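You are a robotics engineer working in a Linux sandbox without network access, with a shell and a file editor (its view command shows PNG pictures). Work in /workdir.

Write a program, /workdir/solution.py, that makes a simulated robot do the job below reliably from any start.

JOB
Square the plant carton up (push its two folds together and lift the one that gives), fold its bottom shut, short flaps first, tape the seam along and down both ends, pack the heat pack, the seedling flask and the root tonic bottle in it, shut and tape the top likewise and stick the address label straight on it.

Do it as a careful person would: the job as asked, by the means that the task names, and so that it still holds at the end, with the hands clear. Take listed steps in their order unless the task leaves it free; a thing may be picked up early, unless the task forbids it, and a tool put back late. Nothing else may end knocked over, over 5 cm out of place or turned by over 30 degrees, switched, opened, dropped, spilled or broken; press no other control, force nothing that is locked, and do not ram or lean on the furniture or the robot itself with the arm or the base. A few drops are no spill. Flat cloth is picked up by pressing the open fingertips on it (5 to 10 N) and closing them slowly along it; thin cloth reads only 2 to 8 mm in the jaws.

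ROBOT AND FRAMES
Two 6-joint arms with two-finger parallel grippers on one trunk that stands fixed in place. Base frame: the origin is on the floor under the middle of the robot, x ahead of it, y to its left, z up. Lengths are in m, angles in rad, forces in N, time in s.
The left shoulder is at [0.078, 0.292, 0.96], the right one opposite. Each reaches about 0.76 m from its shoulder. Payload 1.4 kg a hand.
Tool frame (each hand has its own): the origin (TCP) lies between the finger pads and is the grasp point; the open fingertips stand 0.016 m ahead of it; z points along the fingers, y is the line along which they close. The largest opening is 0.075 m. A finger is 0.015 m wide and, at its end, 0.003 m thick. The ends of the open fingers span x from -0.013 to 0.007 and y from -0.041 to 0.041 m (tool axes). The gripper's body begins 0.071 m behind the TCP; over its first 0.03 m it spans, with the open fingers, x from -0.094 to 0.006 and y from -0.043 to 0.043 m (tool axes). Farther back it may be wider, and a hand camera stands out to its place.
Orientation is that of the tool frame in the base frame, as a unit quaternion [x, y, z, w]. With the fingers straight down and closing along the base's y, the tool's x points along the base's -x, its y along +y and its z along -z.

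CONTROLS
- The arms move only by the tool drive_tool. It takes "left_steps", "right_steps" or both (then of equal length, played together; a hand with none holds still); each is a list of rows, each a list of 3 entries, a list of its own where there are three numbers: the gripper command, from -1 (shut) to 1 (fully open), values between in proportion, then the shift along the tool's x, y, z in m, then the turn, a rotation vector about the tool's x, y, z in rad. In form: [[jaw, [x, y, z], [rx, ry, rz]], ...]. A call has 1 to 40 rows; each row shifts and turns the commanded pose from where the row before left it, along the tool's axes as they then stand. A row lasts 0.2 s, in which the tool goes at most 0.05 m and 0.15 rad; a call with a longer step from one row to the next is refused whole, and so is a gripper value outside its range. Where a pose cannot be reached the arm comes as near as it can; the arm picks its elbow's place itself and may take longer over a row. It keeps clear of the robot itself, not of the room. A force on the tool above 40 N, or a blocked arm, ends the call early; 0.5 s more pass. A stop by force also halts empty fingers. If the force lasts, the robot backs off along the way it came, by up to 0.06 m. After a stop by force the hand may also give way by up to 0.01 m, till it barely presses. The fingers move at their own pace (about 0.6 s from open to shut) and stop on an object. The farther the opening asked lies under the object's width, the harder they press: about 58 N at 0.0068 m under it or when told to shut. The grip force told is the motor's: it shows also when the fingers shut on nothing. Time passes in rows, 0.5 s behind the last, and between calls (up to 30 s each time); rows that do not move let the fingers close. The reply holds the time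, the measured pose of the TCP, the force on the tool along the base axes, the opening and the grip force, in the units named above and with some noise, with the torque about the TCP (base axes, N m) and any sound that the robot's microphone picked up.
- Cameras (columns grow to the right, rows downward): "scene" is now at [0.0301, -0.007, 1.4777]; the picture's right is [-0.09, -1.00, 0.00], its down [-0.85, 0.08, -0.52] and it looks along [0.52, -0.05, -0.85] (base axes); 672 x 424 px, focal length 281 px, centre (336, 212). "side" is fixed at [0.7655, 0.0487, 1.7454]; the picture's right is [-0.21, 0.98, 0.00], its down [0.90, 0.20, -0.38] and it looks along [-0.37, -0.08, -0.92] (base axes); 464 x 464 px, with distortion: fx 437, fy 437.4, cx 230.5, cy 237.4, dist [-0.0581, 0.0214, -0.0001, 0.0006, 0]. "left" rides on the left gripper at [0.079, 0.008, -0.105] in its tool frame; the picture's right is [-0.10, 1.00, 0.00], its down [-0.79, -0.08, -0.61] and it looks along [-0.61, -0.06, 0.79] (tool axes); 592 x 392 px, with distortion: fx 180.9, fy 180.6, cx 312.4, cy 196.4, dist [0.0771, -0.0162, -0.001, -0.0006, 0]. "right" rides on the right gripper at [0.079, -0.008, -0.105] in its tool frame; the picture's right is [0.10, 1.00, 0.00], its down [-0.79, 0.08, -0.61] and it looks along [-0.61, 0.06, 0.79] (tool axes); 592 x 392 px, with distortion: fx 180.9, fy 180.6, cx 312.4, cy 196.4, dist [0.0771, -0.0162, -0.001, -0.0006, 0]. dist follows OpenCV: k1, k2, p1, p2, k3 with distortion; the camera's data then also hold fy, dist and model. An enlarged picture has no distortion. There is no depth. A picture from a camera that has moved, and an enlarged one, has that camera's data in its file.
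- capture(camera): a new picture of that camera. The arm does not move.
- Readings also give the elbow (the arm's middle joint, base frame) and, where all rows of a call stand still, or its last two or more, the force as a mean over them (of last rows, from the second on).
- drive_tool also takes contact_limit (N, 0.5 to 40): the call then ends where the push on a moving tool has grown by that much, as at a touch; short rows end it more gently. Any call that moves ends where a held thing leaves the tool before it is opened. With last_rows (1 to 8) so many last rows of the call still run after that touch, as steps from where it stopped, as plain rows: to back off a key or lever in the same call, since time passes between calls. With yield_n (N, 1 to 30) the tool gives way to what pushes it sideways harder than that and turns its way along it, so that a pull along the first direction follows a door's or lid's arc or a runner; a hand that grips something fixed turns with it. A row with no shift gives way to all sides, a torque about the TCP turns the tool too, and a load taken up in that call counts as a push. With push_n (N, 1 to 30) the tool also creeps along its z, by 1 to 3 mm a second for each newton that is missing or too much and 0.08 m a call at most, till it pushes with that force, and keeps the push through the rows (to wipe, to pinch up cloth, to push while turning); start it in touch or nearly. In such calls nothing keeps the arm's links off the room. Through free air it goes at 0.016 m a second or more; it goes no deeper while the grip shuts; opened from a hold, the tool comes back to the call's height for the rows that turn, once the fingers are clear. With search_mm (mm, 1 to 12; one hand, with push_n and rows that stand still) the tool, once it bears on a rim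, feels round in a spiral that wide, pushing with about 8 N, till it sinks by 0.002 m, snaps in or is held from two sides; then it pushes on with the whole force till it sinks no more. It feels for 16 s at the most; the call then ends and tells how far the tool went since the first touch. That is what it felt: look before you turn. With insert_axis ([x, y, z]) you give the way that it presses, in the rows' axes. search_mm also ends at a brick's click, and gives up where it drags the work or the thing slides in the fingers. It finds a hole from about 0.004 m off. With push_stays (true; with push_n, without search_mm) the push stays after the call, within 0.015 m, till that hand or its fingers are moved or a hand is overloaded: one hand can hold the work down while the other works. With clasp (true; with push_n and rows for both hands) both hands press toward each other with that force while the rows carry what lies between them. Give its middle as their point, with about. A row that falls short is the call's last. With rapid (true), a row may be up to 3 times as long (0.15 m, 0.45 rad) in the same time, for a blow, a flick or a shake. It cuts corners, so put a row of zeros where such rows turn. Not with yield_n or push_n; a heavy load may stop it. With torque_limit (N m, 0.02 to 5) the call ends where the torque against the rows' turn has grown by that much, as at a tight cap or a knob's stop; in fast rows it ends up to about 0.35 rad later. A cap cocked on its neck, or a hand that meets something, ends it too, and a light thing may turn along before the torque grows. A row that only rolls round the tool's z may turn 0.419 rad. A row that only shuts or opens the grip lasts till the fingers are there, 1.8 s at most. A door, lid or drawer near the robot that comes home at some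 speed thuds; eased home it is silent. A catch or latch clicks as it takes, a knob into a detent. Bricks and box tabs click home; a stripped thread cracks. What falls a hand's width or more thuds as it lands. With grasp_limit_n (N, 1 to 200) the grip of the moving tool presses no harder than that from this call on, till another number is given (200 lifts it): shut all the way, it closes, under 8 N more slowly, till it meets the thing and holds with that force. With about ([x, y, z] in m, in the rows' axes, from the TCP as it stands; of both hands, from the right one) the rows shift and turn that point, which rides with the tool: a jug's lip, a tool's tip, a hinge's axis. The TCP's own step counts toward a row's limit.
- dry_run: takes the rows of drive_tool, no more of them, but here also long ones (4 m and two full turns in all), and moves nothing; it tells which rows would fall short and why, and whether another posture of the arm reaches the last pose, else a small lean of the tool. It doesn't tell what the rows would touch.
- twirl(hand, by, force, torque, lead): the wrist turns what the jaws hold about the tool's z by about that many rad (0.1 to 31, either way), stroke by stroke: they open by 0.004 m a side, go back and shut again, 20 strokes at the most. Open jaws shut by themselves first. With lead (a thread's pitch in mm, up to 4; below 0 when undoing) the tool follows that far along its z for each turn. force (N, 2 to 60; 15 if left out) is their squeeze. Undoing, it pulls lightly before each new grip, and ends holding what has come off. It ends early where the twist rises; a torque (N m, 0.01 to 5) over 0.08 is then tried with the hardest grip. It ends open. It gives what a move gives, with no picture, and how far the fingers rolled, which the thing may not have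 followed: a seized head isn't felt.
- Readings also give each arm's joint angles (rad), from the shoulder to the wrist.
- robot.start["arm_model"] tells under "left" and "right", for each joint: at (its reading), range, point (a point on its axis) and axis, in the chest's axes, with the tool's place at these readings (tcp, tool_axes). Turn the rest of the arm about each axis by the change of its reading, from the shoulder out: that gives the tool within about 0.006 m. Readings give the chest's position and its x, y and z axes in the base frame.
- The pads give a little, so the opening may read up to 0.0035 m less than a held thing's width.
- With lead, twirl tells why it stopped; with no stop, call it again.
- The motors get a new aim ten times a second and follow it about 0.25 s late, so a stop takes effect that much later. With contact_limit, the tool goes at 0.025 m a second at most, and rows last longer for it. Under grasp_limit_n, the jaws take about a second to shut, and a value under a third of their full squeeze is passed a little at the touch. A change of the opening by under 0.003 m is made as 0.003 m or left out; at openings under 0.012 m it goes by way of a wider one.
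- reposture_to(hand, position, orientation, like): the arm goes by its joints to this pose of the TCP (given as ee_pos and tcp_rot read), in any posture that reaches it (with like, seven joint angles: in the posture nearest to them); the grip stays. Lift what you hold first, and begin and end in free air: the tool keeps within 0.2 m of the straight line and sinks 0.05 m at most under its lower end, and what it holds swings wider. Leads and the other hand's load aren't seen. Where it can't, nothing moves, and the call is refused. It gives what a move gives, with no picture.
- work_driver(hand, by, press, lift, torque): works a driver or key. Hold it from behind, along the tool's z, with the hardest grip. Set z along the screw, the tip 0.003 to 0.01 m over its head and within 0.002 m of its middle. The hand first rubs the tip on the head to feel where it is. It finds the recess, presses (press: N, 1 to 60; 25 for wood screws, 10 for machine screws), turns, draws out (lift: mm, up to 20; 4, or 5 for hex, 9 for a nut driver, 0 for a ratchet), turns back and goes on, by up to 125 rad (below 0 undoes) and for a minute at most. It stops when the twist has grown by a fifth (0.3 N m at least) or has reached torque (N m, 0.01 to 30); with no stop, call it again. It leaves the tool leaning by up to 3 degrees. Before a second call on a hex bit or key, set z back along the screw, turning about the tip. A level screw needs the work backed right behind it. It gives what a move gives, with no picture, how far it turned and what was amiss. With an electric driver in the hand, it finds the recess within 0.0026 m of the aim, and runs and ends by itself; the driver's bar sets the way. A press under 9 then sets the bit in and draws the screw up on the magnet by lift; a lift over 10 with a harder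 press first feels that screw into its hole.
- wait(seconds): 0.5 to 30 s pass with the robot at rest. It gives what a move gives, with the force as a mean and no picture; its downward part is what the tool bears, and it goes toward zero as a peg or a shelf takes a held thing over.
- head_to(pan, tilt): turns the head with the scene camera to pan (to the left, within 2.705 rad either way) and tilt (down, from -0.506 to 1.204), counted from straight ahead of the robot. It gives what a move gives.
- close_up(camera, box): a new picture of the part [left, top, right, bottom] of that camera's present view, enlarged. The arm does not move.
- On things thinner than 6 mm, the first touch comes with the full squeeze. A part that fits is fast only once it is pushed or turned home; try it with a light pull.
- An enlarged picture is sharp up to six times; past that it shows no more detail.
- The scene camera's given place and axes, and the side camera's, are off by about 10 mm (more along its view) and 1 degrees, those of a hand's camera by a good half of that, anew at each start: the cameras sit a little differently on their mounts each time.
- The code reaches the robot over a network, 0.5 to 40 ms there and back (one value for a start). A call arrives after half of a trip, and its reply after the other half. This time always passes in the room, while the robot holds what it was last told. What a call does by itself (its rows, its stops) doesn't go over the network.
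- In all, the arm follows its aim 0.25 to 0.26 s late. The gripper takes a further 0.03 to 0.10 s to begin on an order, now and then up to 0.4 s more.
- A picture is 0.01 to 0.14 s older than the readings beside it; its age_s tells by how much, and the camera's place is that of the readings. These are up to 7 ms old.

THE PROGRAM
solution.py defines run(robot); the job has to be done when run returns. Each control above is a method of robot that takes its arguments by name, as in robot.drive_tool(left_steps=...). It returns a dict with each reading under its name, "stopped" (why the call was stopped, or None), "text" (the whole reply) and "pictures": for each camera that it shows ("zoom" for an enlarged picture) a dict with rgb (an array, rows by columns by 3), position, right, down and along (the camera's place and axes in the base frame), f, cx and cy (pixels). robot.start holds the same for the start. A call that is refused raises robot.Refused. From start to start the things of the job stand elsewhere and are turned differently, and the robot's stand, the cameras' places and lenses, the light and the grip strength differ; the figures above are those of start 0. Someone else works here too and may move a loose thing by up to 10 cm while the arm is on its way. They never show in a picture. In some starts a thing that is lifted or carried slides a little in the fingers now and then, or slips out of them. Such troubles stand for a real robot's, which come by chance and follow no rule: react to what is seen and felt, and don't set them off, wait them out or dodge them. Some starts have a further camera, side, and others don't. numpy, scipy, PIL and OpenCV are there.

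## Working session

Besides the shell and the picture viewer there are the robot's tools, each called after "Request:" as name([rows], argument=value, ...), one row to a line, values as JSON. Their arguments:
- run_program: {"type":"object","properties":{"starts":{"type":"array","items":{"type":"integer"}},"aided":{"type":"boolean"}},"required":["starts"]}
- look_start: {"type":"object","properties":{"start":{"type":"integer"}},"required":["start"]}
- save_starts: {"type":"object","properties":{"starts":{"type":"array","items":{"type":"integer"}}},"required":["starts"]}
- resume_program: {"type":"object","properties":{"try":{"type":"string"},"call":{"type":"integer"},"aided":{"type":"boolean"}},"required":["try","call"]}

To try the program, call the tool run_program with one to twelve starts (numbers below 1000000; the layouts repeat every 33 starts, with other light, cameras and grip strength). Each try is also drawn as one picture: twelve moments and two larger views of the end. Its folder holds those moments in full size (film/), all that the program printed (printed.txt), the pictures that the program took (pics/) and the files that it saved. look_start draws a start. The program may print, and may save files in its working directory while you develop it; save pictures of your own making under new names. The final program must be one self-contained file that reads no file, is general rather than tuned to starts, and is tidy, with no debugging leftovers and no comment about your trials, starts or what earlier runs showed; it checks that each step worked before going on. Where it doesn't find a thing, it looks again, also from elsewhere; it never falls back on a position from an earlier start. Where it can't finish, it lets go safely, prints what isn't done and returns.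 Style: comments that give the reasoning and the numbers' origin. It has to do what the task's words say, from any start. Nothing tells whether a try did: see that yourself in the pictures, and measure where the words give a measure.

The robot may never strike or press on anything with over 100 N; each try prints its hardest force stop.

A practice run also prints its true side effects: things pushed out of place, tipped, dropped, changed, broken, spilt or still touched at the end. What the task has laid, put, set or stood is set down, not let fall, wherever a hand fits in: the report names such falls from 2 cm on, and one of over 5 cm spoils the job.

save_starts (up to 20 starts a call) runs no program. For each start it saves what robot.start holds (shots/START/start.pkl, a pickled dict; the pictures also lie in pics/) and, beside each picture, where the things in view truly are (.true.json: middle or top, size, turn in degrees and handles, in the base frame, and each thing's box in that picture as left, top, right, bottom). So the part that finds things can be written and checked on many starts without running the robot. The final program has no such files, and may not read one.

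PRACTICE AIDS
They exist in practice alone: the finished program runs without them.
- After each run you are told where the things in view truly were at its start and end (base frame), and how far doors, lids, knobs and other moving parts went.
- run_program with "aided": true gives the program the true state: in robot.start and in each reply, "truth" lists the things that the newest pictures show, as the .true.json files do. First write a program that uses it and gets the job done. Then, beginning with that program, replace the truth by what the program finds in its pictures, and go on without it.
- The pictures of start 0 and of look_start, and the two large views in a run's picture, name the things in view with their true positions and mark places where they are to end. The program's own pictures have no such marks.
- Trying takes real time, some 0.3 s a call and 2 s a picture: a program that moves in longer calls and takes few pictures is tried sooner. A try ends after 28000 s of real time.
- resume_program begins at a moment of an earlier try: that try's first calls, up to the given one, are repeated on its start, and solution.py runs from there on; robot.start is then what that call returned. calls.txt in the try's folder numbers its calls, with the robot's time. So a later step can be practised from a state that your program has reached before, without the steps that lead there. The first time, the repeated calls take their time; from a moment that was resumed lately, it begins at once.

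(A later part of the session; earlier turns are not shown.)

```bash
cd /workdir; cat src/a_kin.py src/b_rig.py
```

```text
import copy
import math
import numpy as np
import cv2
from scipy.optimize import least_squares
from scipy.spatial.transform import Rotation

# ------------------------------------------------------------------ geometry

UP = np.array([0.0, 0.0, 1.0])
EX = np.array([1.0, 0.0, 0.0])
EY = np.array([0.0, 1.0, 0.0])
rad = math.radians


def vec(*a):
    return np.array(a, float)


def unit(v):
    v = np.asarray(v, float)
    return v / np.linalg.norm(v)


def rot(axis, angle):
    return cv2.Rodrigues(unit(axis) * angle)[0]


def rotvec(R):
    return Rotation.from_matrix(R).as_rotvec()


def wrap(a):
    return (a + math.pi) % (2 * math.pi) - math.pi


def pose(p, R=np.eye(3)):
    T = np.eye(4)
    T[:3, :3] = R
    T[:3, 3] = p
    return T


def inv(T):
    return pose(-T[:3, :3].T @ T[:3, 3], T[:3, :3].T)


def apply(T, p):
    return np.asarray(p, float) @ T[:3, :3].T + T[:3, 3]


def shifted(T, d):
    return pose(T[:3, 3] + d, T[:3, :3])


def turned(T, point, axis, angle):
    """T turned about the line through point along axis."""
    R = rot(axis, angle)
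    return pose(point + R @ (T[:3, 3] - point), R @ T[:3, :3])


def frame(z, y):
    """Tool axes with the fingers along z, closing as nearly as may be along y."""
    z = unit(z)
    y = unit(y - z * np.dot(y, z))
    return np.column_stack([np.cross(y, z), y, z])


def blend(A, B, s):
    R = A[:3, :3] @ cv2.Rodrigues(rotvec(A[:3, :3].T @ B[:3, :3]) * s)[0]
    return pose(A[:3, 3] + s * (B[:3, 3] - A[:3, 3]), R)


def apart(A, B):
    """Distance and angle between two poses."""
    return (np.linalg.norm(A[:3, 3] - B[:3, 3]), np.linalg.norm(rotvec(A[:3, :3].T @ B[:3, :3])))


# ---------------------------------------------------------------- kinematics
# Link lengths and joint ranges are those of robot.start["arm_model"], turned to the zero posture.
# Joints are kept here in one sense for both arms: yaw (to the left), shoulder, elbow, wrist pitch,
# wrist yaw and roll.

SIDE = {"left": 1.0, "right": -1.0}
BASE_X, BASE_Y, SHOULDER_R, SHOULDER_Z = 0.06, 0.30, 0.02, 0.96
UPPER, FORE, FORE_BEND = 0.264, math.hypot(0.245, 0.06), math.atan2(0.06, 0.245)
WRIST, HAND_Z, HAND_X = 0.074, 0.1663, 0.044
Q_LOW = vec(-2.58, -1.536, 0.035, -1.536, -1.536, -2.059)
Q_HIGH = vec(2.58, 2.059, 3.054, 1.536, 1.536, 2.059)
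TOOL_AT_ZERO = np.array([[0, 0, 1], [0, 1, 0], [-1, 0, 0]], float)


def joints_of(hand, reading):
    s, r = SIDE[hand], reading
    return vec(-s * r[0], r[1], r[3], r[4], s * (r[5] - math.pi / 2), -s * r[6])


def reading_of(hand, q):
    s = SIDE[hand]
    return [float(v) for v in (-s * q[0], q[1], 0.0, q[2], q[3], s * q[4] + math.pi / 2, -s * q[5])]


def chain(hand, q):
    """Tool pose, and a point and an axis of each joint."""
    R1 = rot(UP, q[0])
    side = R1[:, 1]
    base = vec(BASE_X, SIDE[hand] * BASE_Y, SHOULDER_Z)
    shoulder = base + SHOULDER_R * R1[:, 0]
    elbow = shoulder + UPPER * (R1 @ vec(math.sin(q[1]), 0, math.cos(q[1])))
    a = q[1] + q[2] - FORE_BEND
    pitch_joint = elbow + FORE * (R1 @ vec(math.sin(a), 0, math.cos(a)))
    R4 = R1 @ rot(EY, q[1] + q[2] + q[3] - math.pi / 2)
    wrist = pitch_joint + WRIST * R4[:, 0]
    R6 = R4 @ rot(UP, q[4]) @ rot(EX, q[5]) @ TOOL_AT_ZERO
    T = pose(wrist + HAND_Z * R6[:, 2] + HAND_X * R6[:, 0], R6)
    return (T, np.array([base, shoulder, elbow, pitch_joint, wrist, wrist]),
            np.array([UP, side, side, side, R4[:, 2], R6[:, 2]]))


def fk(hand, q):
    return chain(hand, q)[0]


def ik(hand, T, offset=0.0):
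    """Joints for a tool pose (elbow up), and by how many rad they keep off their ends (< 0: out of reach)."""
    w = T[:3, 3] - HAND_Z * T[:3, 2] - HAND_X * T[:3, 0] - (BASE_X, SIDE[hand] * BASE_Y, SHOULDER_Z)
    yaw = math.atan2(w[1], w[0])
    c, s = math.cos(yaw), math.sin(yaw)
    M = np.array([[c, s, 0], [-s, c, 0], [0, 0, 1]]) @ T[:3, :3] @ TOOL_AT_ZERO.T
    pitch = math.atan2(-M[2, 0], M[0, 0])
    r = math.hypot(w[0], w[1]) - SHOULDER_R - WRIST * math.cos(pitch)
    z = w[2] + WRIST * math.sin(pitch)
    d = math.hypot(r, z)
    bend = math.acos(min(1.0, max(-1.0, (d * d - UPPER ** 2 - FORE ** 2) / (2 * UPPER * FORE))))
    q2 = math.atan2(r, z) - math.atan2(FORE * math.sin(bend), UPPER + FORE * math.cos(bend))
    q3 = bend + FORE_BEND
    q = vec(yaw, q2, q3, wrap(pitch - q2 - q3 + math.pi / 2), math.asin(min(1.0, max(-1.0, M[1, 0]))),
            math.atan2(-M[1, 2], M[1, 1]))
    margin = min((q - offset - Q_LOW).min(), (Q_HIGH - q + offset).min())
    # A stretched elbow is stiff to steer, so the last centimetres of reach count as a joint's end too.
    return q, min(margin, (UPPER + FORE - 0.004 - d) * 10)


# ------------------------------------------------------------------- motion

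HANDS = ("left", "right")
OPEN, SHUT = 1.0, -1.0
MAX_OPENING = 0.075
TIP = 0.016                                 # the fingertips' place along the tool's z
STIFFNESS = vec(80, 80, 80, 12, 12, 12)     # N m per rad: each joint's torque over its lag, from the readings
LAG = vec(0.004, 0.011, 0.009, 0.010, 0.010, 0.008)     # rad by which friction holds each joint back


class Failed(Exception):
    """A step did not work and cannot be put right."""


def jaw_for(width):
    return float(np.clip(2 * width / MAX_OPENING - 1, -1, 1))


def line(A, B, step=0.03, turn=0.12):
    """Poses from A (left out) to B, no more than step (m) and turn (rad) apart."""
    d, a = apart(A, B)
    n = max(1, math.ceil(max(d / step, a / turn) - 1e-6))
    return [blend(A, B, (i + 1) / n) for i in range(n)]


def through(A, ways, step=0.03, turn=0.12):
    out = []
    for B in ways:
        out += line(A, B, step, turn)
        A = B
    return out


class Arm:
    """One arm, steered by true tool poses in the base frame.

    The motors' readings differ from true poses by the joints' zero offsets and a shift of the whole arm.
    The joints are soft springs with friction, so the command is the aim plus what each joint will lag by:
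    its friction, the load's weight and the push that is wanted.
    """

    def __init__(self, rig, hand):
        self.rig, self.hand = rig, hand
        self.offset, self.shift = np.zeros(6), np.zeros(3)
        self.jaw = jaw_for(self.opening())
        self.weight, self.weight_at = 0.0, np.zeros(3)
        self.push_at = vec(0, 0, TIP)       # where in the tool frame a push acts
        self.restart()

    def restart(self):
        """Take the arm to be told just where it is, as at the start and after a stop."""
        self.told, self.aim = self.motor_pose(), self.read()
        self.lead, self.trim = np.zeros(6), np.zeros(6)
        self.push = np.zeros(3)

    def motor_pose(self):
        reply = self.rig.reply
        return pose(reply[self.hand + "_ee_pos"], Rotation.from_quat(reply[self.hand + "_tcp_rot"]).as_matrix())

    def joints(self):
        return ik(self.hand, self.motor_pose())[0]

    def tool_at(self, q):
        return shifted(fk(self.hand, q + self.offset), self.shift)

    def read(self):
        return self.tool_at(self.joints())

    def solve(self, T):
        """The motors' angles for a true pose, and their margin to the joints' ends."""
        q, margin = ik(self.hand, shifted(T, -self.shift), self.offset)
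        return q - self.offset, margin

    def margin(self, T):
        return self.solve(T)[1]

    def set_offset(self, offset, shift):
        q = self.solve(self.aim)[0]
        self.offset, self.shift = offset, shift
        self.aim = self.tool_at(q)

    def opening(self):
        return self.rig.reply[self.hand + "_opening"]

    def force(self):
        return np.array(self.rig.reply[self.hand + "_contact_force"])

    def command(self, T, push):
        """Take T as the next aim; returns the motor pose to ask for."""
        q = self.solve(T)[0]
        change = q - self.solve(self.aim)[0]
        self.aim = T
        self.lead = np.clip(self.lead + 10 * change, -LAG, LAG)
        self.trim = self.trim * math.exp(-np.linalg.norm(change) / 0.5)     # a trim holds near its posture only
        tool, points, axes = chain(self.hand, q + self.offset)
        moment = (np.cross(apply(tool, self.push_at) - points, push)
                  + np.cross(apply(tool, self.weight_at) - points, self.weight * UP))
        q = q + self.lead + self.trim + np.sum(axes * moment, 1) / STIFFNESS
        return fk(self.hand, np.clip(q, Q_LOW + 0.005, Q_HIGH - 0.005))

    def move(self, *ways, step=0.03, turn=0.12, push=None, **options):
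        """Along straight lines; the push (N, base axes) changes evenly to the one given, or to none."""
        return self.rig.play({self: through(self.aim, ways, step, turn)}, {self: push}, **options)

    def move_by(self, d, **options):
        return self.move(shifted(self.aim, d), **options)

    def arc(self, T, start=None):
        """The path to T that is straight in the joints; unlike a straight line it never leaves their range."""
        a, b = self.solve(self.aim if start is None else start)[0], self.solve(T)[0]
        fine = [self.tool_at(a + (b - a) * s) for s in np.linspace(0, 1, 21)]
        worst = np.max([apart(A, B) for A, B in zip(fine, fine[1:])], axis=0)
        n = max(1, math.ceil(20 * max(worst[0] / 0.035, worst[1] / 0.11)))
        return [self.tool_at(a + (b - a) * (i + 1) / n) for i in range(n)]

    def swing(self, T):
        return self.rig.play({self: self.arc(T)})

    def grip(self, jaw, force=None):
        self.jaw = jaw
        options = {} if force is None else {"grasp_limit_n": force}
        self.rig.play({self: [self.aim]}, {self: self.push}, **options)
        return self.opening()

    def settle(self, tolerance=0.001, tries=4):
        """In free air: trim each joint until the tool reads its aim."""
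        for _ in range(tries):
            d, a = apart(self.read(), self.aim)
            if d < tolerance and a < 12 * tolerance:
                break
            error = self.solve(self.aim)[0] - self.joints()
            off = np.abs(error) > tolerance * vec(1, 1, 1, 2, 2, 5)
            self.lead = np.where(off, 0.8 * LAG * np.sign(error), self.lead)
            self.trim = np.clip(self.trim + np.where(off, error, 0) * 0.9, -0.1, 0.1)
            self.rig.play({self: [self.aim]}, {self: self.push})


class Rig:
    """The robot with its two arms and its last readings."""

    def __init__(self, robot):
        self.robot = robot
        self.reply = robot.start
        self.left, self.right = self.arms = [Arm(self, hand) for hand in HANDS]

    def arm(self, hand):
        return self.left if hand == "left" else self.right

    def call(self, name, **args):
        reply = getattr(self.robot, name)(**args)
        if "left_ee_pos" in reply:
            self.reply = reply
        return reply

    def play(self, paths, pushes=None, **options):
        """Run each arm's poses, one a row, side by side. Returns why it stopped early, or None.

        drive_tool's rows count from the commanded pose, which the robot does not tell, so it is tracked here.
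        """
        n, commands = max(len(p) for p in paths.values()), {}
        for arm, path in paths.items():
            push = (pushes or {}).get(arm)
            push = np.zeros(3) if push is None else np.asarray(push, float)
            pushed = push if push.ndim == 2 else np.linspace(arm.push, push, n + 1)[1:]
            commands[arm] = [arm.told] + [arm.command(path[min(i, len(path) - 1)], pushed[i]) for i in range(n)]
            arm.push = pushed[-1]
        rows = {arm: [] for arm in paths}
        for i in range(n):
            parts = max(len(line(c[i], c[i + 1], 0.048, 0.145)) for c in commands.values())
            for arm, c in commands.items():
                D = [inv(blend(c[i], c[i + 1], k / parts)) @ blend(c[i], c[i + 1], (k + 1) / parts) for k in range(parts)]
                rows[arm] += [[arm.jaw, d[:3, 3].tolist(), rotvec(d[:3, :3]).tolist()] for d in D]
                arm.told = c[i + 1]
        for first in range(0, len(rows[arm]), 40):
            reply = self.call("drive_tool", **{a.hand + "_steps": r[first:first + 40] for a, r in rows.items()}, **options)
            why = reply["stopped"] or ("out of reach" if "out of reach" in reply["text"] else None)
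            if why:
                for arm in paths:
                    arm.restart()
                return why
        return None

    def move_both(self, left, right, step=0.03, turn=0.12, pushes=(None, None), **options):
        goals = dict(zip(self.arms, (left, right)))
        n = max(len(line(arm.aim, T, step, turn)) for arm, T in goals.items())
        return self.play({arm: [blend(arm.aim, T, (i + 1) / n) for i in range(n)] for arm, T in goals.items()},
                         dict(zip(self.arms, pushes)), **options)

    def picture(self, camera, box=None):
        if box is None:
            return self.call("capture", camera=camera)["pictures"][camera]
        return self.call("close_up", camera=camera, box=[int(round(v)) for v in box])["pictures"]["zoom"]
```

```bash
cd /workdir; cat src/c_see.py src/d_room.py src/e_cal.py
```

```text
# ------------------------------------------------------------------- cameras

TABLE = 0.74            # height of the work top in the base frame


class View:
    """A picture with its camera: T holds the picture's right, down and along as columns."""

    def __init__(self, picture, T=None):
        self.rgb = picture["rgb"]
        if T is None:
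            u, _, vt = np.linalg.svd(np.column_stack([picture["right"], picture["down"], picture["along"]]))
            T = pose(picture["position"], u @ vt)
        self.T = T
        self.f = vec(picture["f"], picture.get("fy", picture["f"]))
        self.c = vec(picture["cx"], picture["cy"]) - 0.5
        self.dist = np.array(picture["dist"], float) if picture.get("dist") is not None else None
        self.size = vec(self.rgb.shape[1], self.rgb.shape[0])

    def project(self, points, T=None):
        p = apply(inv(self.T if T is None else T), points)
        n = p[..., :2] / np.maximum(p[..., 2:], 1e-3)
        if self.dist is not None:
            k1, k2, p1, p2, _ = self.dist
            x, y = n[..., 0], n[..., 1]
            r2 = np.minimum(x * x + y * y, 4.0)
            k = 1 + k1 * r2 + k2 * r2 * r2
            n = np.stack([x * k + 2 * p1 * x * y + p2 * (r2 + 2 * x * x),
                          y * k + p1 * (r2 + 2 * y * y) + 2 * p2 * x * y], -1)
        return n * self.f + self.c

    def rays(self, pixels):
        n = (np.asarray(pixels, float) - self.c) / self.f
        if self.dist is not None:
            n = cv2.undistortPoints(n.reshape(-1, 1, 2), np.eye(3), self.dist).reshape(n.shape)
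        return np.concatenate([n, np.ones_like(n[..., :1])], -1) @ self.T[:3, :3].T

    def on_plane(self, pixels, z):
        d = self.rays(pixels)
        return self.T[:3, 3] + d * ((z - self.T[2, 3]) / d[..., 2:])

    def sample(self, image, points):
        """The image (this view's size) looked up at a grid of points in the base frame."""
        uv = self.project(points).astype(np.float32)
        return cv2.remap(image, uv[..., 0], uv[..., 1], cv2.INTER_LINEAR)

    def box_round(self, points, margin=0.1):
        uv = self.project(points)
        low, high = uv.min(0), uv.max(0)
        pad = margin * (high - low).max()
        return [*np.maximum(low - pad, 0), *np.minimum(high + pad, self.size)]


def blur(image, sigma):
    return cv2.GaussianBlur(image, (0, 0), sigma)


def hsv_of(rgb):
    """Hue (degrees), saturation and value (0 to 1) once the grey of the work top is made neutral."""
    f = blur(rgb.astype(np.float32), 0.8) / 255
    top, low = f.max(2), f.min(2)
    grey = f[(top - low < 0.25 * top) & (top > 0.3) & (top < 0.9)]
    if len(grey) > 500:
        tint = np.median(grey, 0)
        f = f * (tint.mean() / tint).astype(np.float32)
    return cv2.split(cv2.cvtColor(f, cv2.COLOR_RGB2HSV))


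def warmth(rgb):
    """Red less blue: high on lit card, low on the work top, the print, shadows and the robot."""
    f = rgb.astype(np.float32)
    return f[..., 0] - f[..., 2]


def along_edges(edges, spacing=0.008):
    """Sample points, tangents and inward directions of edges given as (from, to, inward)."""
    points, tangents, inward = [], [], []
    for a, b, inside in edges:
        a, b = np.asarray(a, float), np.asarray(b, float)
        n = max(2, int(np.linalg.norm(b - a) / spacing))
        points += [a + (b - a) * (i + 0.5) / n for i in range(n)]
        tangents += [unit(b - a)] * n
        inward += [np.asarray(inside, float)] * n
    return np.array(points), np.array(tangents), np.array(inward)


def find_edges(view, image, points, tangents, inward, reach, least, usable=None):
    """For each model point, the nearest strong step of the image across its edge, rising inward.

    Returns which points found one, where (pixels), and the edge's normal in the picture.
    """
    uv = view.project(points)
    t = view.project(points + 1e-3 * tangents) - uv
    t /= np.maximum(np.linalg.norm(t, axis=1, keepdims=True), 1e-9)
    normal = np.column_stack([-t[:, 1], t[:, 0]])
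    normal *= np.where(np.sum((view.project(points + 1e-3 * inward) - uv) * normal, 1) < 0, -1, 1)[:, None]
    s = np.arange(-reach - 1.5, reach + 1.51, 0.5)
    grid = (uv[:, None] + s[None, :, None] * normal[:, None]).astype(np.float32)
    profile = sum(cv2.remap(image, *np.moveaxis(grid + k * t[:, None].astype(np.float32), 2, 0), cv2.INTER_LINEAR)
                  for k in (-1, 0, 1)) / 3
    rise = profile[:, 4:] - profile[:, :-4]
    s = s[2:-2]
    best = np.argmax((rise * (1 - 0.5 * (s / (reach + 0.5)) ** 2))[:, 1:-1], 1) + 1
    rows = np.arange(len(uv))
    a, b, c = rise[rows, best - 1], rise[rows, best], rise[rows, best + 1]
    peak = s[best] + 0.25 * np.clip((a - c) / np.minimum(a - 2 * b + c, -1e-6), -1, 1)
    found = uv + peak[:, None] * normal
    ok = (b > least) & np.all((grid[:, [0, -1]] > 1) & (grid[:, [0, -1]] < view.size - 2), (1, 2))
    if usable is not None:
        ok &= cv2.remap(usable, *np.moveaxis(grid, 2, 0), cv2.INTER_NEAREST).min(1) > 0
    return ok, found, normal


def robust_fit(residual, x, sigma, rounds=3, scale=0.7):
    """Gauss-Newton on residual(x) in pixels with Cauchy weights; sigma is each unknown's spread about 0."""
    x, sigma = np.array(x, float), np.asarray(sigma, float)
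    for _ in range(rounds):
        r = residual(x)
        J = np.column_stack([(residual(x + e) - r) / 1e-5 for e in np.eye(len(x)) * 1e-5])
        for _ in range(4):
            w = 1 / (1 + (r / scale) ** 2) / scale ** 2
            step = -np.linalg.solve(J.T @ (J * w[:, None]) + np.diag(sigma ** -2), J.T @ (w * r) + x / sigma ** 2)
            x, r = x + step, r + J @ step
    return x


def nudged(T, x):
    """T shifted by x[:3] and turned by x[3:6] in its own axes."""
    return T @ pose(x[:3], cv2.Rodrigues(np.array(x[3:6], float))[0])


def flat_pose(x, y, yaw, z=TABLE):
    return pose((x, y, z), rot(UP, yaw))


# ---------------------------------------------------------- the flat carton
# Measured on the carton: inside 0.22 x 0.15, walls 0.111 high, flaps 0.075, board 0.0035 thick.
# Flat, its frame has x toward the top flaps (the printed arrow), y to the left and z = 0 on the work top.

LENGTH, WIDTH, HEIGHT, FLAP, BOARD = 0.22, 0.15, 0.111, 0.0755, 0.0035
FLAT_HALF = ((HEIGHT + 2 * FLAP) / 2, (LENGTH + WIDTH) / 2)
FLAT_TOP = 0.0125


def flat_edges():
    """Edges of the upper layer and of the printed arrow, with the side on which the lit card lies."""
    z, h = FLAT_TOP, FLAT_HALF[0]
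    edges = []
    for s in (1, -1):
        edges += [((s * h, -0.180, z), (s * h, 0.030, z), -s * EX),
                  ((s * 0.060, -0.182, z), (s * 0.128, -0.182, z), EY),
                  ((s * 0.060, 0.032, z), (s * 0.126, 0.032, z), -EY),
                  ((s * 0.060, 0.039, z - 0.0005), (s * 0.124, 0.039, z - 0.0005), EY),
                  ((s * 0.060, 0.182, 0.0075), (s * 0.124, 0.182, 0.0075), -EY),
                  ((-0.029, s * 0.0056, z), (0.003, s * 0.0056, z), s * EY),
                  ((0.0065, s * 0.0164, z), (0.032, s * 0.001, z), s * EY)]
    edges += [((-0.05, -0.185, z), (0.05, -0.185, z), EY)]
    return along_edges(edges, 0.006)


def card_mask(view):
    h, s, v = hsv_of(view.rgb)
    return ((h > 18) & (h < 42) & (s > 0.30) & (s < 0.72) & (v > 0.22)).astype(np.float32)


def plan_grid(x0, x1, y0, y1, z, cell):
    xs, ys = np.arange(x0, x1, cell), np.arange(y0, y1, cell)
    return np.stack(np.broadcast_arrays(xs[:, None], ys[None, :], z), -1)


def find_rectangle(mask, grid, half, yaws, rim):
    """Where in a plan view a rectangle is fullest and the rim round it emptiest: (x, y, turn), fill less rim."""
    cell = grid[1, 0, 0] - grid[0, 0, 0]
    k = np.arange(-math.ceil((math.hypot(*half) + rim) / cell), math.ceil((math.hypot(*half) + rim) / cell) + 1) * cell
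    best = (None, -1.0)
    for yaw in yaws:
        c, s = math.cos(yaw), math.sin(yaw)
        out = np.maximum(np.abs(c * k[:, None] + s * k) - half[0], np.abs(c * k - s * k[:, None]) - half[1])
        inside = np.clip(0.5 - out / cell, 0, 1)
        ring = np.clip(0.5 - (out - rim) / cell, 0, 1) - inside
        score = cv2.filter2D(mask, -1, inside / inside.sum() - ring / ring.sum(), borderType=cv2.BORDER_CONSTANT)
        row, col = np.unravel_index(np.argmax(score), score.shape)
        if score[row, col] > best[1]:
            best = (vec(*grid[row, col, :2], yaw), score[row, col])
    return best


def find_flat(view):
    """The card-coloured patch of the flat carton's size, or None."""
    grid = plan_grid(0.15, 0.80, -0.45, 0.50, TABLE + FLAT_TOP, 0.003)
    place, score = find_rectangle(view.sample(card_mask(view), grid), grid, FLAT_HALF, np.radians(np.arange(-60, 61, 2)),
                                  0.03)
    return place if score > 0.7 else None


def fit_flat(view, guess):
    """x, y and turn of the flat carton from its edges."""
    points, tangents, inward = flat_edges()
    image, x = blur(warmth(view.rgb), 0.8), np.zeros(3)
    for reach in (14, 7, 3):
        C = flat_pose(*(guess + x))
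        ok, found, normal = find_edges(view, image, apply(C, points), tangents @ C[:3, :3].T, inward @ C[:3, :3].T,
                                       reach, 8)
        x = robust_fit(lambda x: np.sum((view.project(apply(flat_pose(*(guess + x)), points)) - found) * normal, 1)[ok],
                       x, (0.05, 0.05, 0.3), scale=reach / 4)
    return guess + x


# ----------------------------------------------------------------- clearance
# The gripper's outline was measured in enlarged pictures. Each finger is a wedge, straight along the
# tool's +x side, where the camera stands out on its stalk.

FINGER = ((0.016, -0.003, 0.008, 0.003), (0.005, -0.014, 0.009, 0.004), (-0.006, -0.025, 0.010, 0.006),
          (-0.023, -0.043, 0.010, 0.015), (-0.040, -0.062, 0.010, 0.025), (-0.052, -0.090, 0.010, 0.028),
          (-0.066, -0.090, 0.010, 0.030))  # z, from x, to x, thickness


def hand_balls(opening):
    """Balls (x, y, z, radius) in the tool frame that stand for the gripper."""
    balls = [(x, s * (opening / 2 + y), z, 0.0) for z, x0, x1, thick in FINGER for s in (-1, 1) for y in (0, thick)
             for x in np.linspace(x0, x1, 2 + int((x1 - x0) / 0.03))]
    balls += [(x, y, -0.077, 0.010) for x in (-0.085, -0.057, -0.028, 0.0) for y in (-0.035, -0.012, 0.012, 0.035)]
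    balls += [(-0.044, 0, z, 0.031) for z in (-0.10, -0.125)] + [(-0.08, 0, -0.098, 0.014)]
    balls += [(x, 0, -0.122, 0.008) for x in (-0.005, 0.012, 0.029, 0.046, 0.063)] + [(0.087, 0, -0.117, 0.021)]
    return np.array(balls)


def arm_balls(hand, q):
    """Balls that stand for the wrist's motors and the two links."""
    _, (_, shoulder, elbow, pitch, wrist, _), axes = chain(hand, q)
    balls = [(*wrist, 0.042), (*pitch, 0.045)] + [(*(wrist + 0.04 * axes[4]), 0.04)]
    balls += [(*(pitch + (elbow - pitch) * s), 0.045) for s in np.arange(1, 6) / 5]
    return np.array(balls + [(*(elbow + (shoulder - elbow) * s), 0.05) for s in (0.25, 0.5, 0.75)])


def placed_balls(T, balls):
    return np.column_stack([apply(T, balls[:, :3]), balls[:, 3]])


def body_balls(hand, T, opening):
    return np.vstack([placed_balls(T, hand_balls(opening)), arm_balls(hand, ik(hand, T)[0])])


def balls_gap(a, b):
    return (np.linalg.norm(a[:, None, :3] - b[:, :3], axis=2) - a[:, 3:] - b[:, 3]).min()


class Thing:
    """A box, or an upright cylinder, about the pose T."""

    def __init__(self, T, half, is_round=False):
        self.T, self.half, self.is_round = T, np.asarray(half, float), is_round

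    def gap(self, balls):
        p = np.abs((balls[:, :3] - self.T[:3, 3]) @ self.T[:3, :3])
        if self.is_round:
            p = np.column_stack([np.hypot(p[:, 0], p[:, 1]) - self.half[0], p[:, 2] - self.half[2]])
        else:
            p = p - self.half
        return (np.linalg.norm(np.maximum(p, 0), axis=1) + np.minimum(p.max(1), 0) - balls[:, 3]).min()

    def footprint(self):
        """Balls along its outline, at half its height."""
        if self.is_round:
            return np.array([[*self.T[:3, 3], self.half[0]]])
        s = np.linspace(-1, 1, 9)
        return placed_balls(self.T, np.array([(a, b, 0, 0) for a in s for b in s if 1 in (abs(a), abs(b))]) * (*self.half, 0))


# The robot's own platform, head pole and arm columns, fitted to what dry_run refuses.
OWN_BODY = [Thing(pose((0.0, 0.0, 0.75)), (0.16, 0.48, 0.10)), Thing(pose((0.0, 0.0, 1.1)), (0.045, 0.045, 0.5), True)]
OWN_COLUMNS = [Thing(pose((BASE_X, s * BASE_Y, 0.9)), (0.045, 0.045, 0.13), True) for s in (1, -1)]


def own_gap(balls):
    return min(clearance(balls, OWN_BODY), clearance(balls[:-4], OWN_COLUMNS))      # the last balls are the upper arm


def clearance(balls, things):
    return min((t.gap(balls) for t in things), default=1.0)


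def tip_pose(point, R, at=(0.002, 0.0, TIP)):
    """The tool pose with axes R whose point at (the shut fingertips, unless given) lies at point."""
    return pose(point - R @ np.asarray(at, float), R)


# --------------------------------------------------------------- calibration
# The hands truly lie some degrees from where the motors read them, and the cameras sit askew on their
# mounts. The flat carton is a large target of known size, so a few looks at it from each hand give every
# joint's zero offset, the cameras' mounts and the carton's place, all in one frame.

PARK = {h: fk(h, vec(SIDE[h] * 0.9, 0.1, 1.6, 1.2, 0, 0)) for h in HANDS}      # high and out at the sides
HAND_CAMERA = vec(0.079, 0.0, -0.105)


class Eyes:
    """Pictures with their cameras' corrected places."""

    def __init__(self, rig):
        self.rig = rig
        self.fix = {"scene": np.eye(4)}     # scene: a correction in the base frame, as the head keeps still
        self.wide = {}                      # each camera's last whole view, without its picture's pixels
        self.mount = {}                     # hand: the true camera pose in the true tool frame

    def placed(self, camera, picture):
        view = View(picture)
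        if camera == "scene":
            view.T = self.fix["scene"] @ view.T
        else:
            told = inv(self.rig.arm(camera).motor_pose()) @ view.T
            view.T = self.rig.arm(camera).read() @ self.fix.get(camera, np.eye(4)) @ told
        return view

    def look(self, camera="scene"):
        picture = self.rig.picture(camera)
        self.wide[camera] = View(picture)
        if camera != "scene":
            self.mount[camera] = inv(self.rig.arm(camera).motor_pose()) @ self.wide[camera].T
        return self.placed(camera, picture)

    def lens(self, camera):
        """The camera's whole view as it now stands, to aim with; it holds no new picture."""
        view = copy.copy(self.wide[camera])
        if camera == "scene":
            view.T = self.fix["scene"] @ view.T
        else:
            view.T = self.rig.arm(camera).read() @ self.fix.get(camera, np.eye(4)) @ self.mount[camera]
        return view

    def close(self, points, camera="scene", margin=0.1):
        """An enlarged picture of these points, or None if they are out of view."""
        box = self.lens(camera).box_round(points, margin)
        if min(box[2] - box[0], box[3] - box[1]) < 12:
            return None
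        return self.placed(camera, self.rig.picture(camera, box))


def corners(C, half, z0=0.0, z1=None):
    return apply(C, [(a * half[0], b * half[1], z) for a in (-1, 1) for b in (-1, 1)
                     for z in ([z0] if z1 is None else [z0, z1])])


def calibration_poses(hand, C, count):
    """Hand poses that look at the carton from well above the things, as unlike in their joints as may be."""
    rng, poses = np.random.default_rng(0), []
    for _ in range(20000):
        camera = C[:3, 3] + rng.uniform((-0.25, -0.25, 0.24), (0.05, 0.25, 0.40))
        sight = C[:3, 3] + rng.normal(0, 0.03, 3) * (1, 1, 0) - camera
        R = frame(sight, rot(UP, rng.uniform(-2, 2)) @ EY) @ rot(EY, rng.uniform(0.1, 0.3))
        T = pose(camera - R @ HAND_CAMERA, R)
        q, margin = ik(hand, T)
        if margin > 0.12 and T[2, 3] > 0.90 and T[0, 3] > 0.25 and SIDE[hand] * T[1, 3] > -0.15 and q[2] < 2.4:
            poses.append((T, q))
            if len(poses) == 200:
                break
    chosen = [poses[0]]
    while len(chosen) < count:
        chosen.append(max(poses, key=lambda a: min(np.linalg.norm((a[1] - b[1]) * (2, 1.5, 1.5, 1, 1.5, 0.6))
                                                   for b in chosen)))
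    return [T for T, _ in sorted(chosen, key=lambda a: a[1][5])]


def not_fingers(view):
    dark = cv2.morphologyEx((view.rgb.max(2) < 0.45 * np.percentile(view.rgb.max(2), 70)).astype(np.uint8),
                            cv2.MORPH_OPEN, np.ones((7, 7)))
    return 1 - cv2.dilate(dark, np.ones((9, 9)))


def sight_flat(view, C):
    """Turn the camera until the carton's patch, then its edges, fit. Returns the edge points found."""
    grid = plan_grid(-0.17, 0.17, -0.22, 0.22, 0.01, 0.012).reshape(-1, 3)
    inside = np.where(np.all(np.abs(grid[:, :2]) < FLAT_HALF, 1), 1.0, -1.0)
    grid, free, T0 = apply(C, grid), not_fingers(view), view.T
    patch = blur((2 * card_mask(view) - 1) * free, 2)

    def score(x):
        uv = view.project(grid, nudged(T0, x)).astype(np.float32)
        return cv2.remap(patch, uv[None, :, 0], uv[None, :, 1], cv2.INTER_LINEAR)[0] @ inside

    x = np.zeros(6)
    for step in (0.04, 0.02, 0.01, 0.005):
        for _ in range(8):
            x = max([x] + [x + s * step * e for e in np.diag((0, 0, 0.2, 1, 1, 1))[2:] for s in (-1, 1)], key=score)
    points, tangents, inward = flat_edges()
    P, image = apply(C, points), blur(warmth(view.rgb), 0.6)
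    for reach in (8, 5, 3, 2):
        view.T = nudged(T0, x)
        ok, found, normal = find_edges(view, image, P, tangents @ C[:3, :3].T, inward @ C[:3, :3].T, reach, 6, free)
        x = robust_fit(lambda x: np.sum((view.project(P, nudged(T0, x)) - found) * normal, 1)[ok],
                       x, [0.03] * 3 + [0.1] * 3, scale=reach / 6)
    return points[ok], found[ok], normal[ok]


def solve_offsets(sightings, guess, x):
    """x: the carton's place (3), then for each hand its joint offsets (6), camera mount error (6) and shift (3)."""
    def residuals(x):
        C, out = flat_pose(*(guess + x[:3])), []
        for hand, q, mount, view, points, found, normal in sightings:
            own = x[3:18] if hand == "left" else x[18:]
            T = nudged(shifted(fk(hand, q + own[:6]), own[12:]) @ mount, own[6:12])
            out.append(np.sum((view.project(apply(C, points), T) - found) * normal, 1))
        return out

    # Spreads as the robot's description gives them; a picture's points err together, hence the factor 1/5.
    sigma = np.r_[0.012, 0.012, 0.012, ([0.012] * 3 + [0.04] * 3 + [0.005] * 3 + [0.008] * 3 + [0.01] * 3) * 2] / 5
    for scale in (8, 3, 1, 0.6):
        x = robust_fit(lambda x: np.concatenate(residuals(x)), x, sigma * scale / 0.6, 2, scale)
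    return x, [np.median(np.abs(r)) for r in residuals(x)]


def see_flat(eyes):
    guess = find_flat(eyes.look())
    if guess is None:
        return None, None
    view = eyes.close(corners(flat_pose(*guess), FLAT_HALF), margin=0.06)
    return fit_flat(view, guess), view


def calibrate(rig, eyes):
    """Returns whether the offsets could be found."""
    guess, scene = see_flat(eyes)
    if guess is None:
        return False
    sightings, x = [], np.zeros(33)
    for hand in HANDS:
        for T in calibration_poses(hand, flat_pose(*guess), 9):
            rig.arm(hand).swing(T)
            view = eyes.look(hand)
            seen = sight_flat(view, flat_pose(*guess))
            if len(seen[0]) > 50:
                sightings.append((hand, rig.arm(hand).joints(), eyes.mount[hand], view, *seen))
        rig.arm(hand).swing(PARK[hand])
    after, _ = see_flat(eyes)
    if after is None or np.abs(after - guess).max() > 0.003 or not sightings:
        return False                        # the carton was moved meanwhile
    x, errors = solve_offsets(sightings, guess, x)
    sightings = [s for s, e in zip(sightings, errors) if e < 1.5]
    if min(sum(s[0] == h for s in sightings) for h in HANDS) < 6:
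        return False
    x, errors = solve_offsets(sightings, guess, x)
    note("calibration", np.round(errors, 1))
    for hand, own in zip(HANDS, (x[3:18], x[18:])):
        rig.arm(hand).set_offset(own[:6], own[12:])
        eyes.fix[hand] = nudged(eyes.mount[hand], own[6:12]) @ inv(eyes.mount[hand])

    # The scene camera: the edges it saw of the carton must fall where the hands found them.
    points, tangents, inward = flat_edges()
    seen, C, T0 = flat_pose(*guess), flat_pose(*(guess + x[:3])), scene.T
    ok, found, normal = find_edges(scene, blur(warmth(scene.rgb), 0.8), apply(seen, points),
                                   tangents @ seen[:3, :3].T, inward @ seen[:3, :3].T, 5, 8)
    y = np.zeros(6)
    for scale in (20, 5, 1):
        y = robust_fit(lambda y: np.sum((scene.project(apply(C, points), nudged(T0, y)) - found) * normal, 1)[ok],
                       y, vec(0.006, 0.006, 0.01, 0.012, 0.012, 0.012) * scale / 4, 2, scale)
    note("scene", y, guess + x[:3])
    eyes.fix["scene"] = nudged(T0, y) @ inv(T0) @ eyes.fix["scene"]
    return True
```

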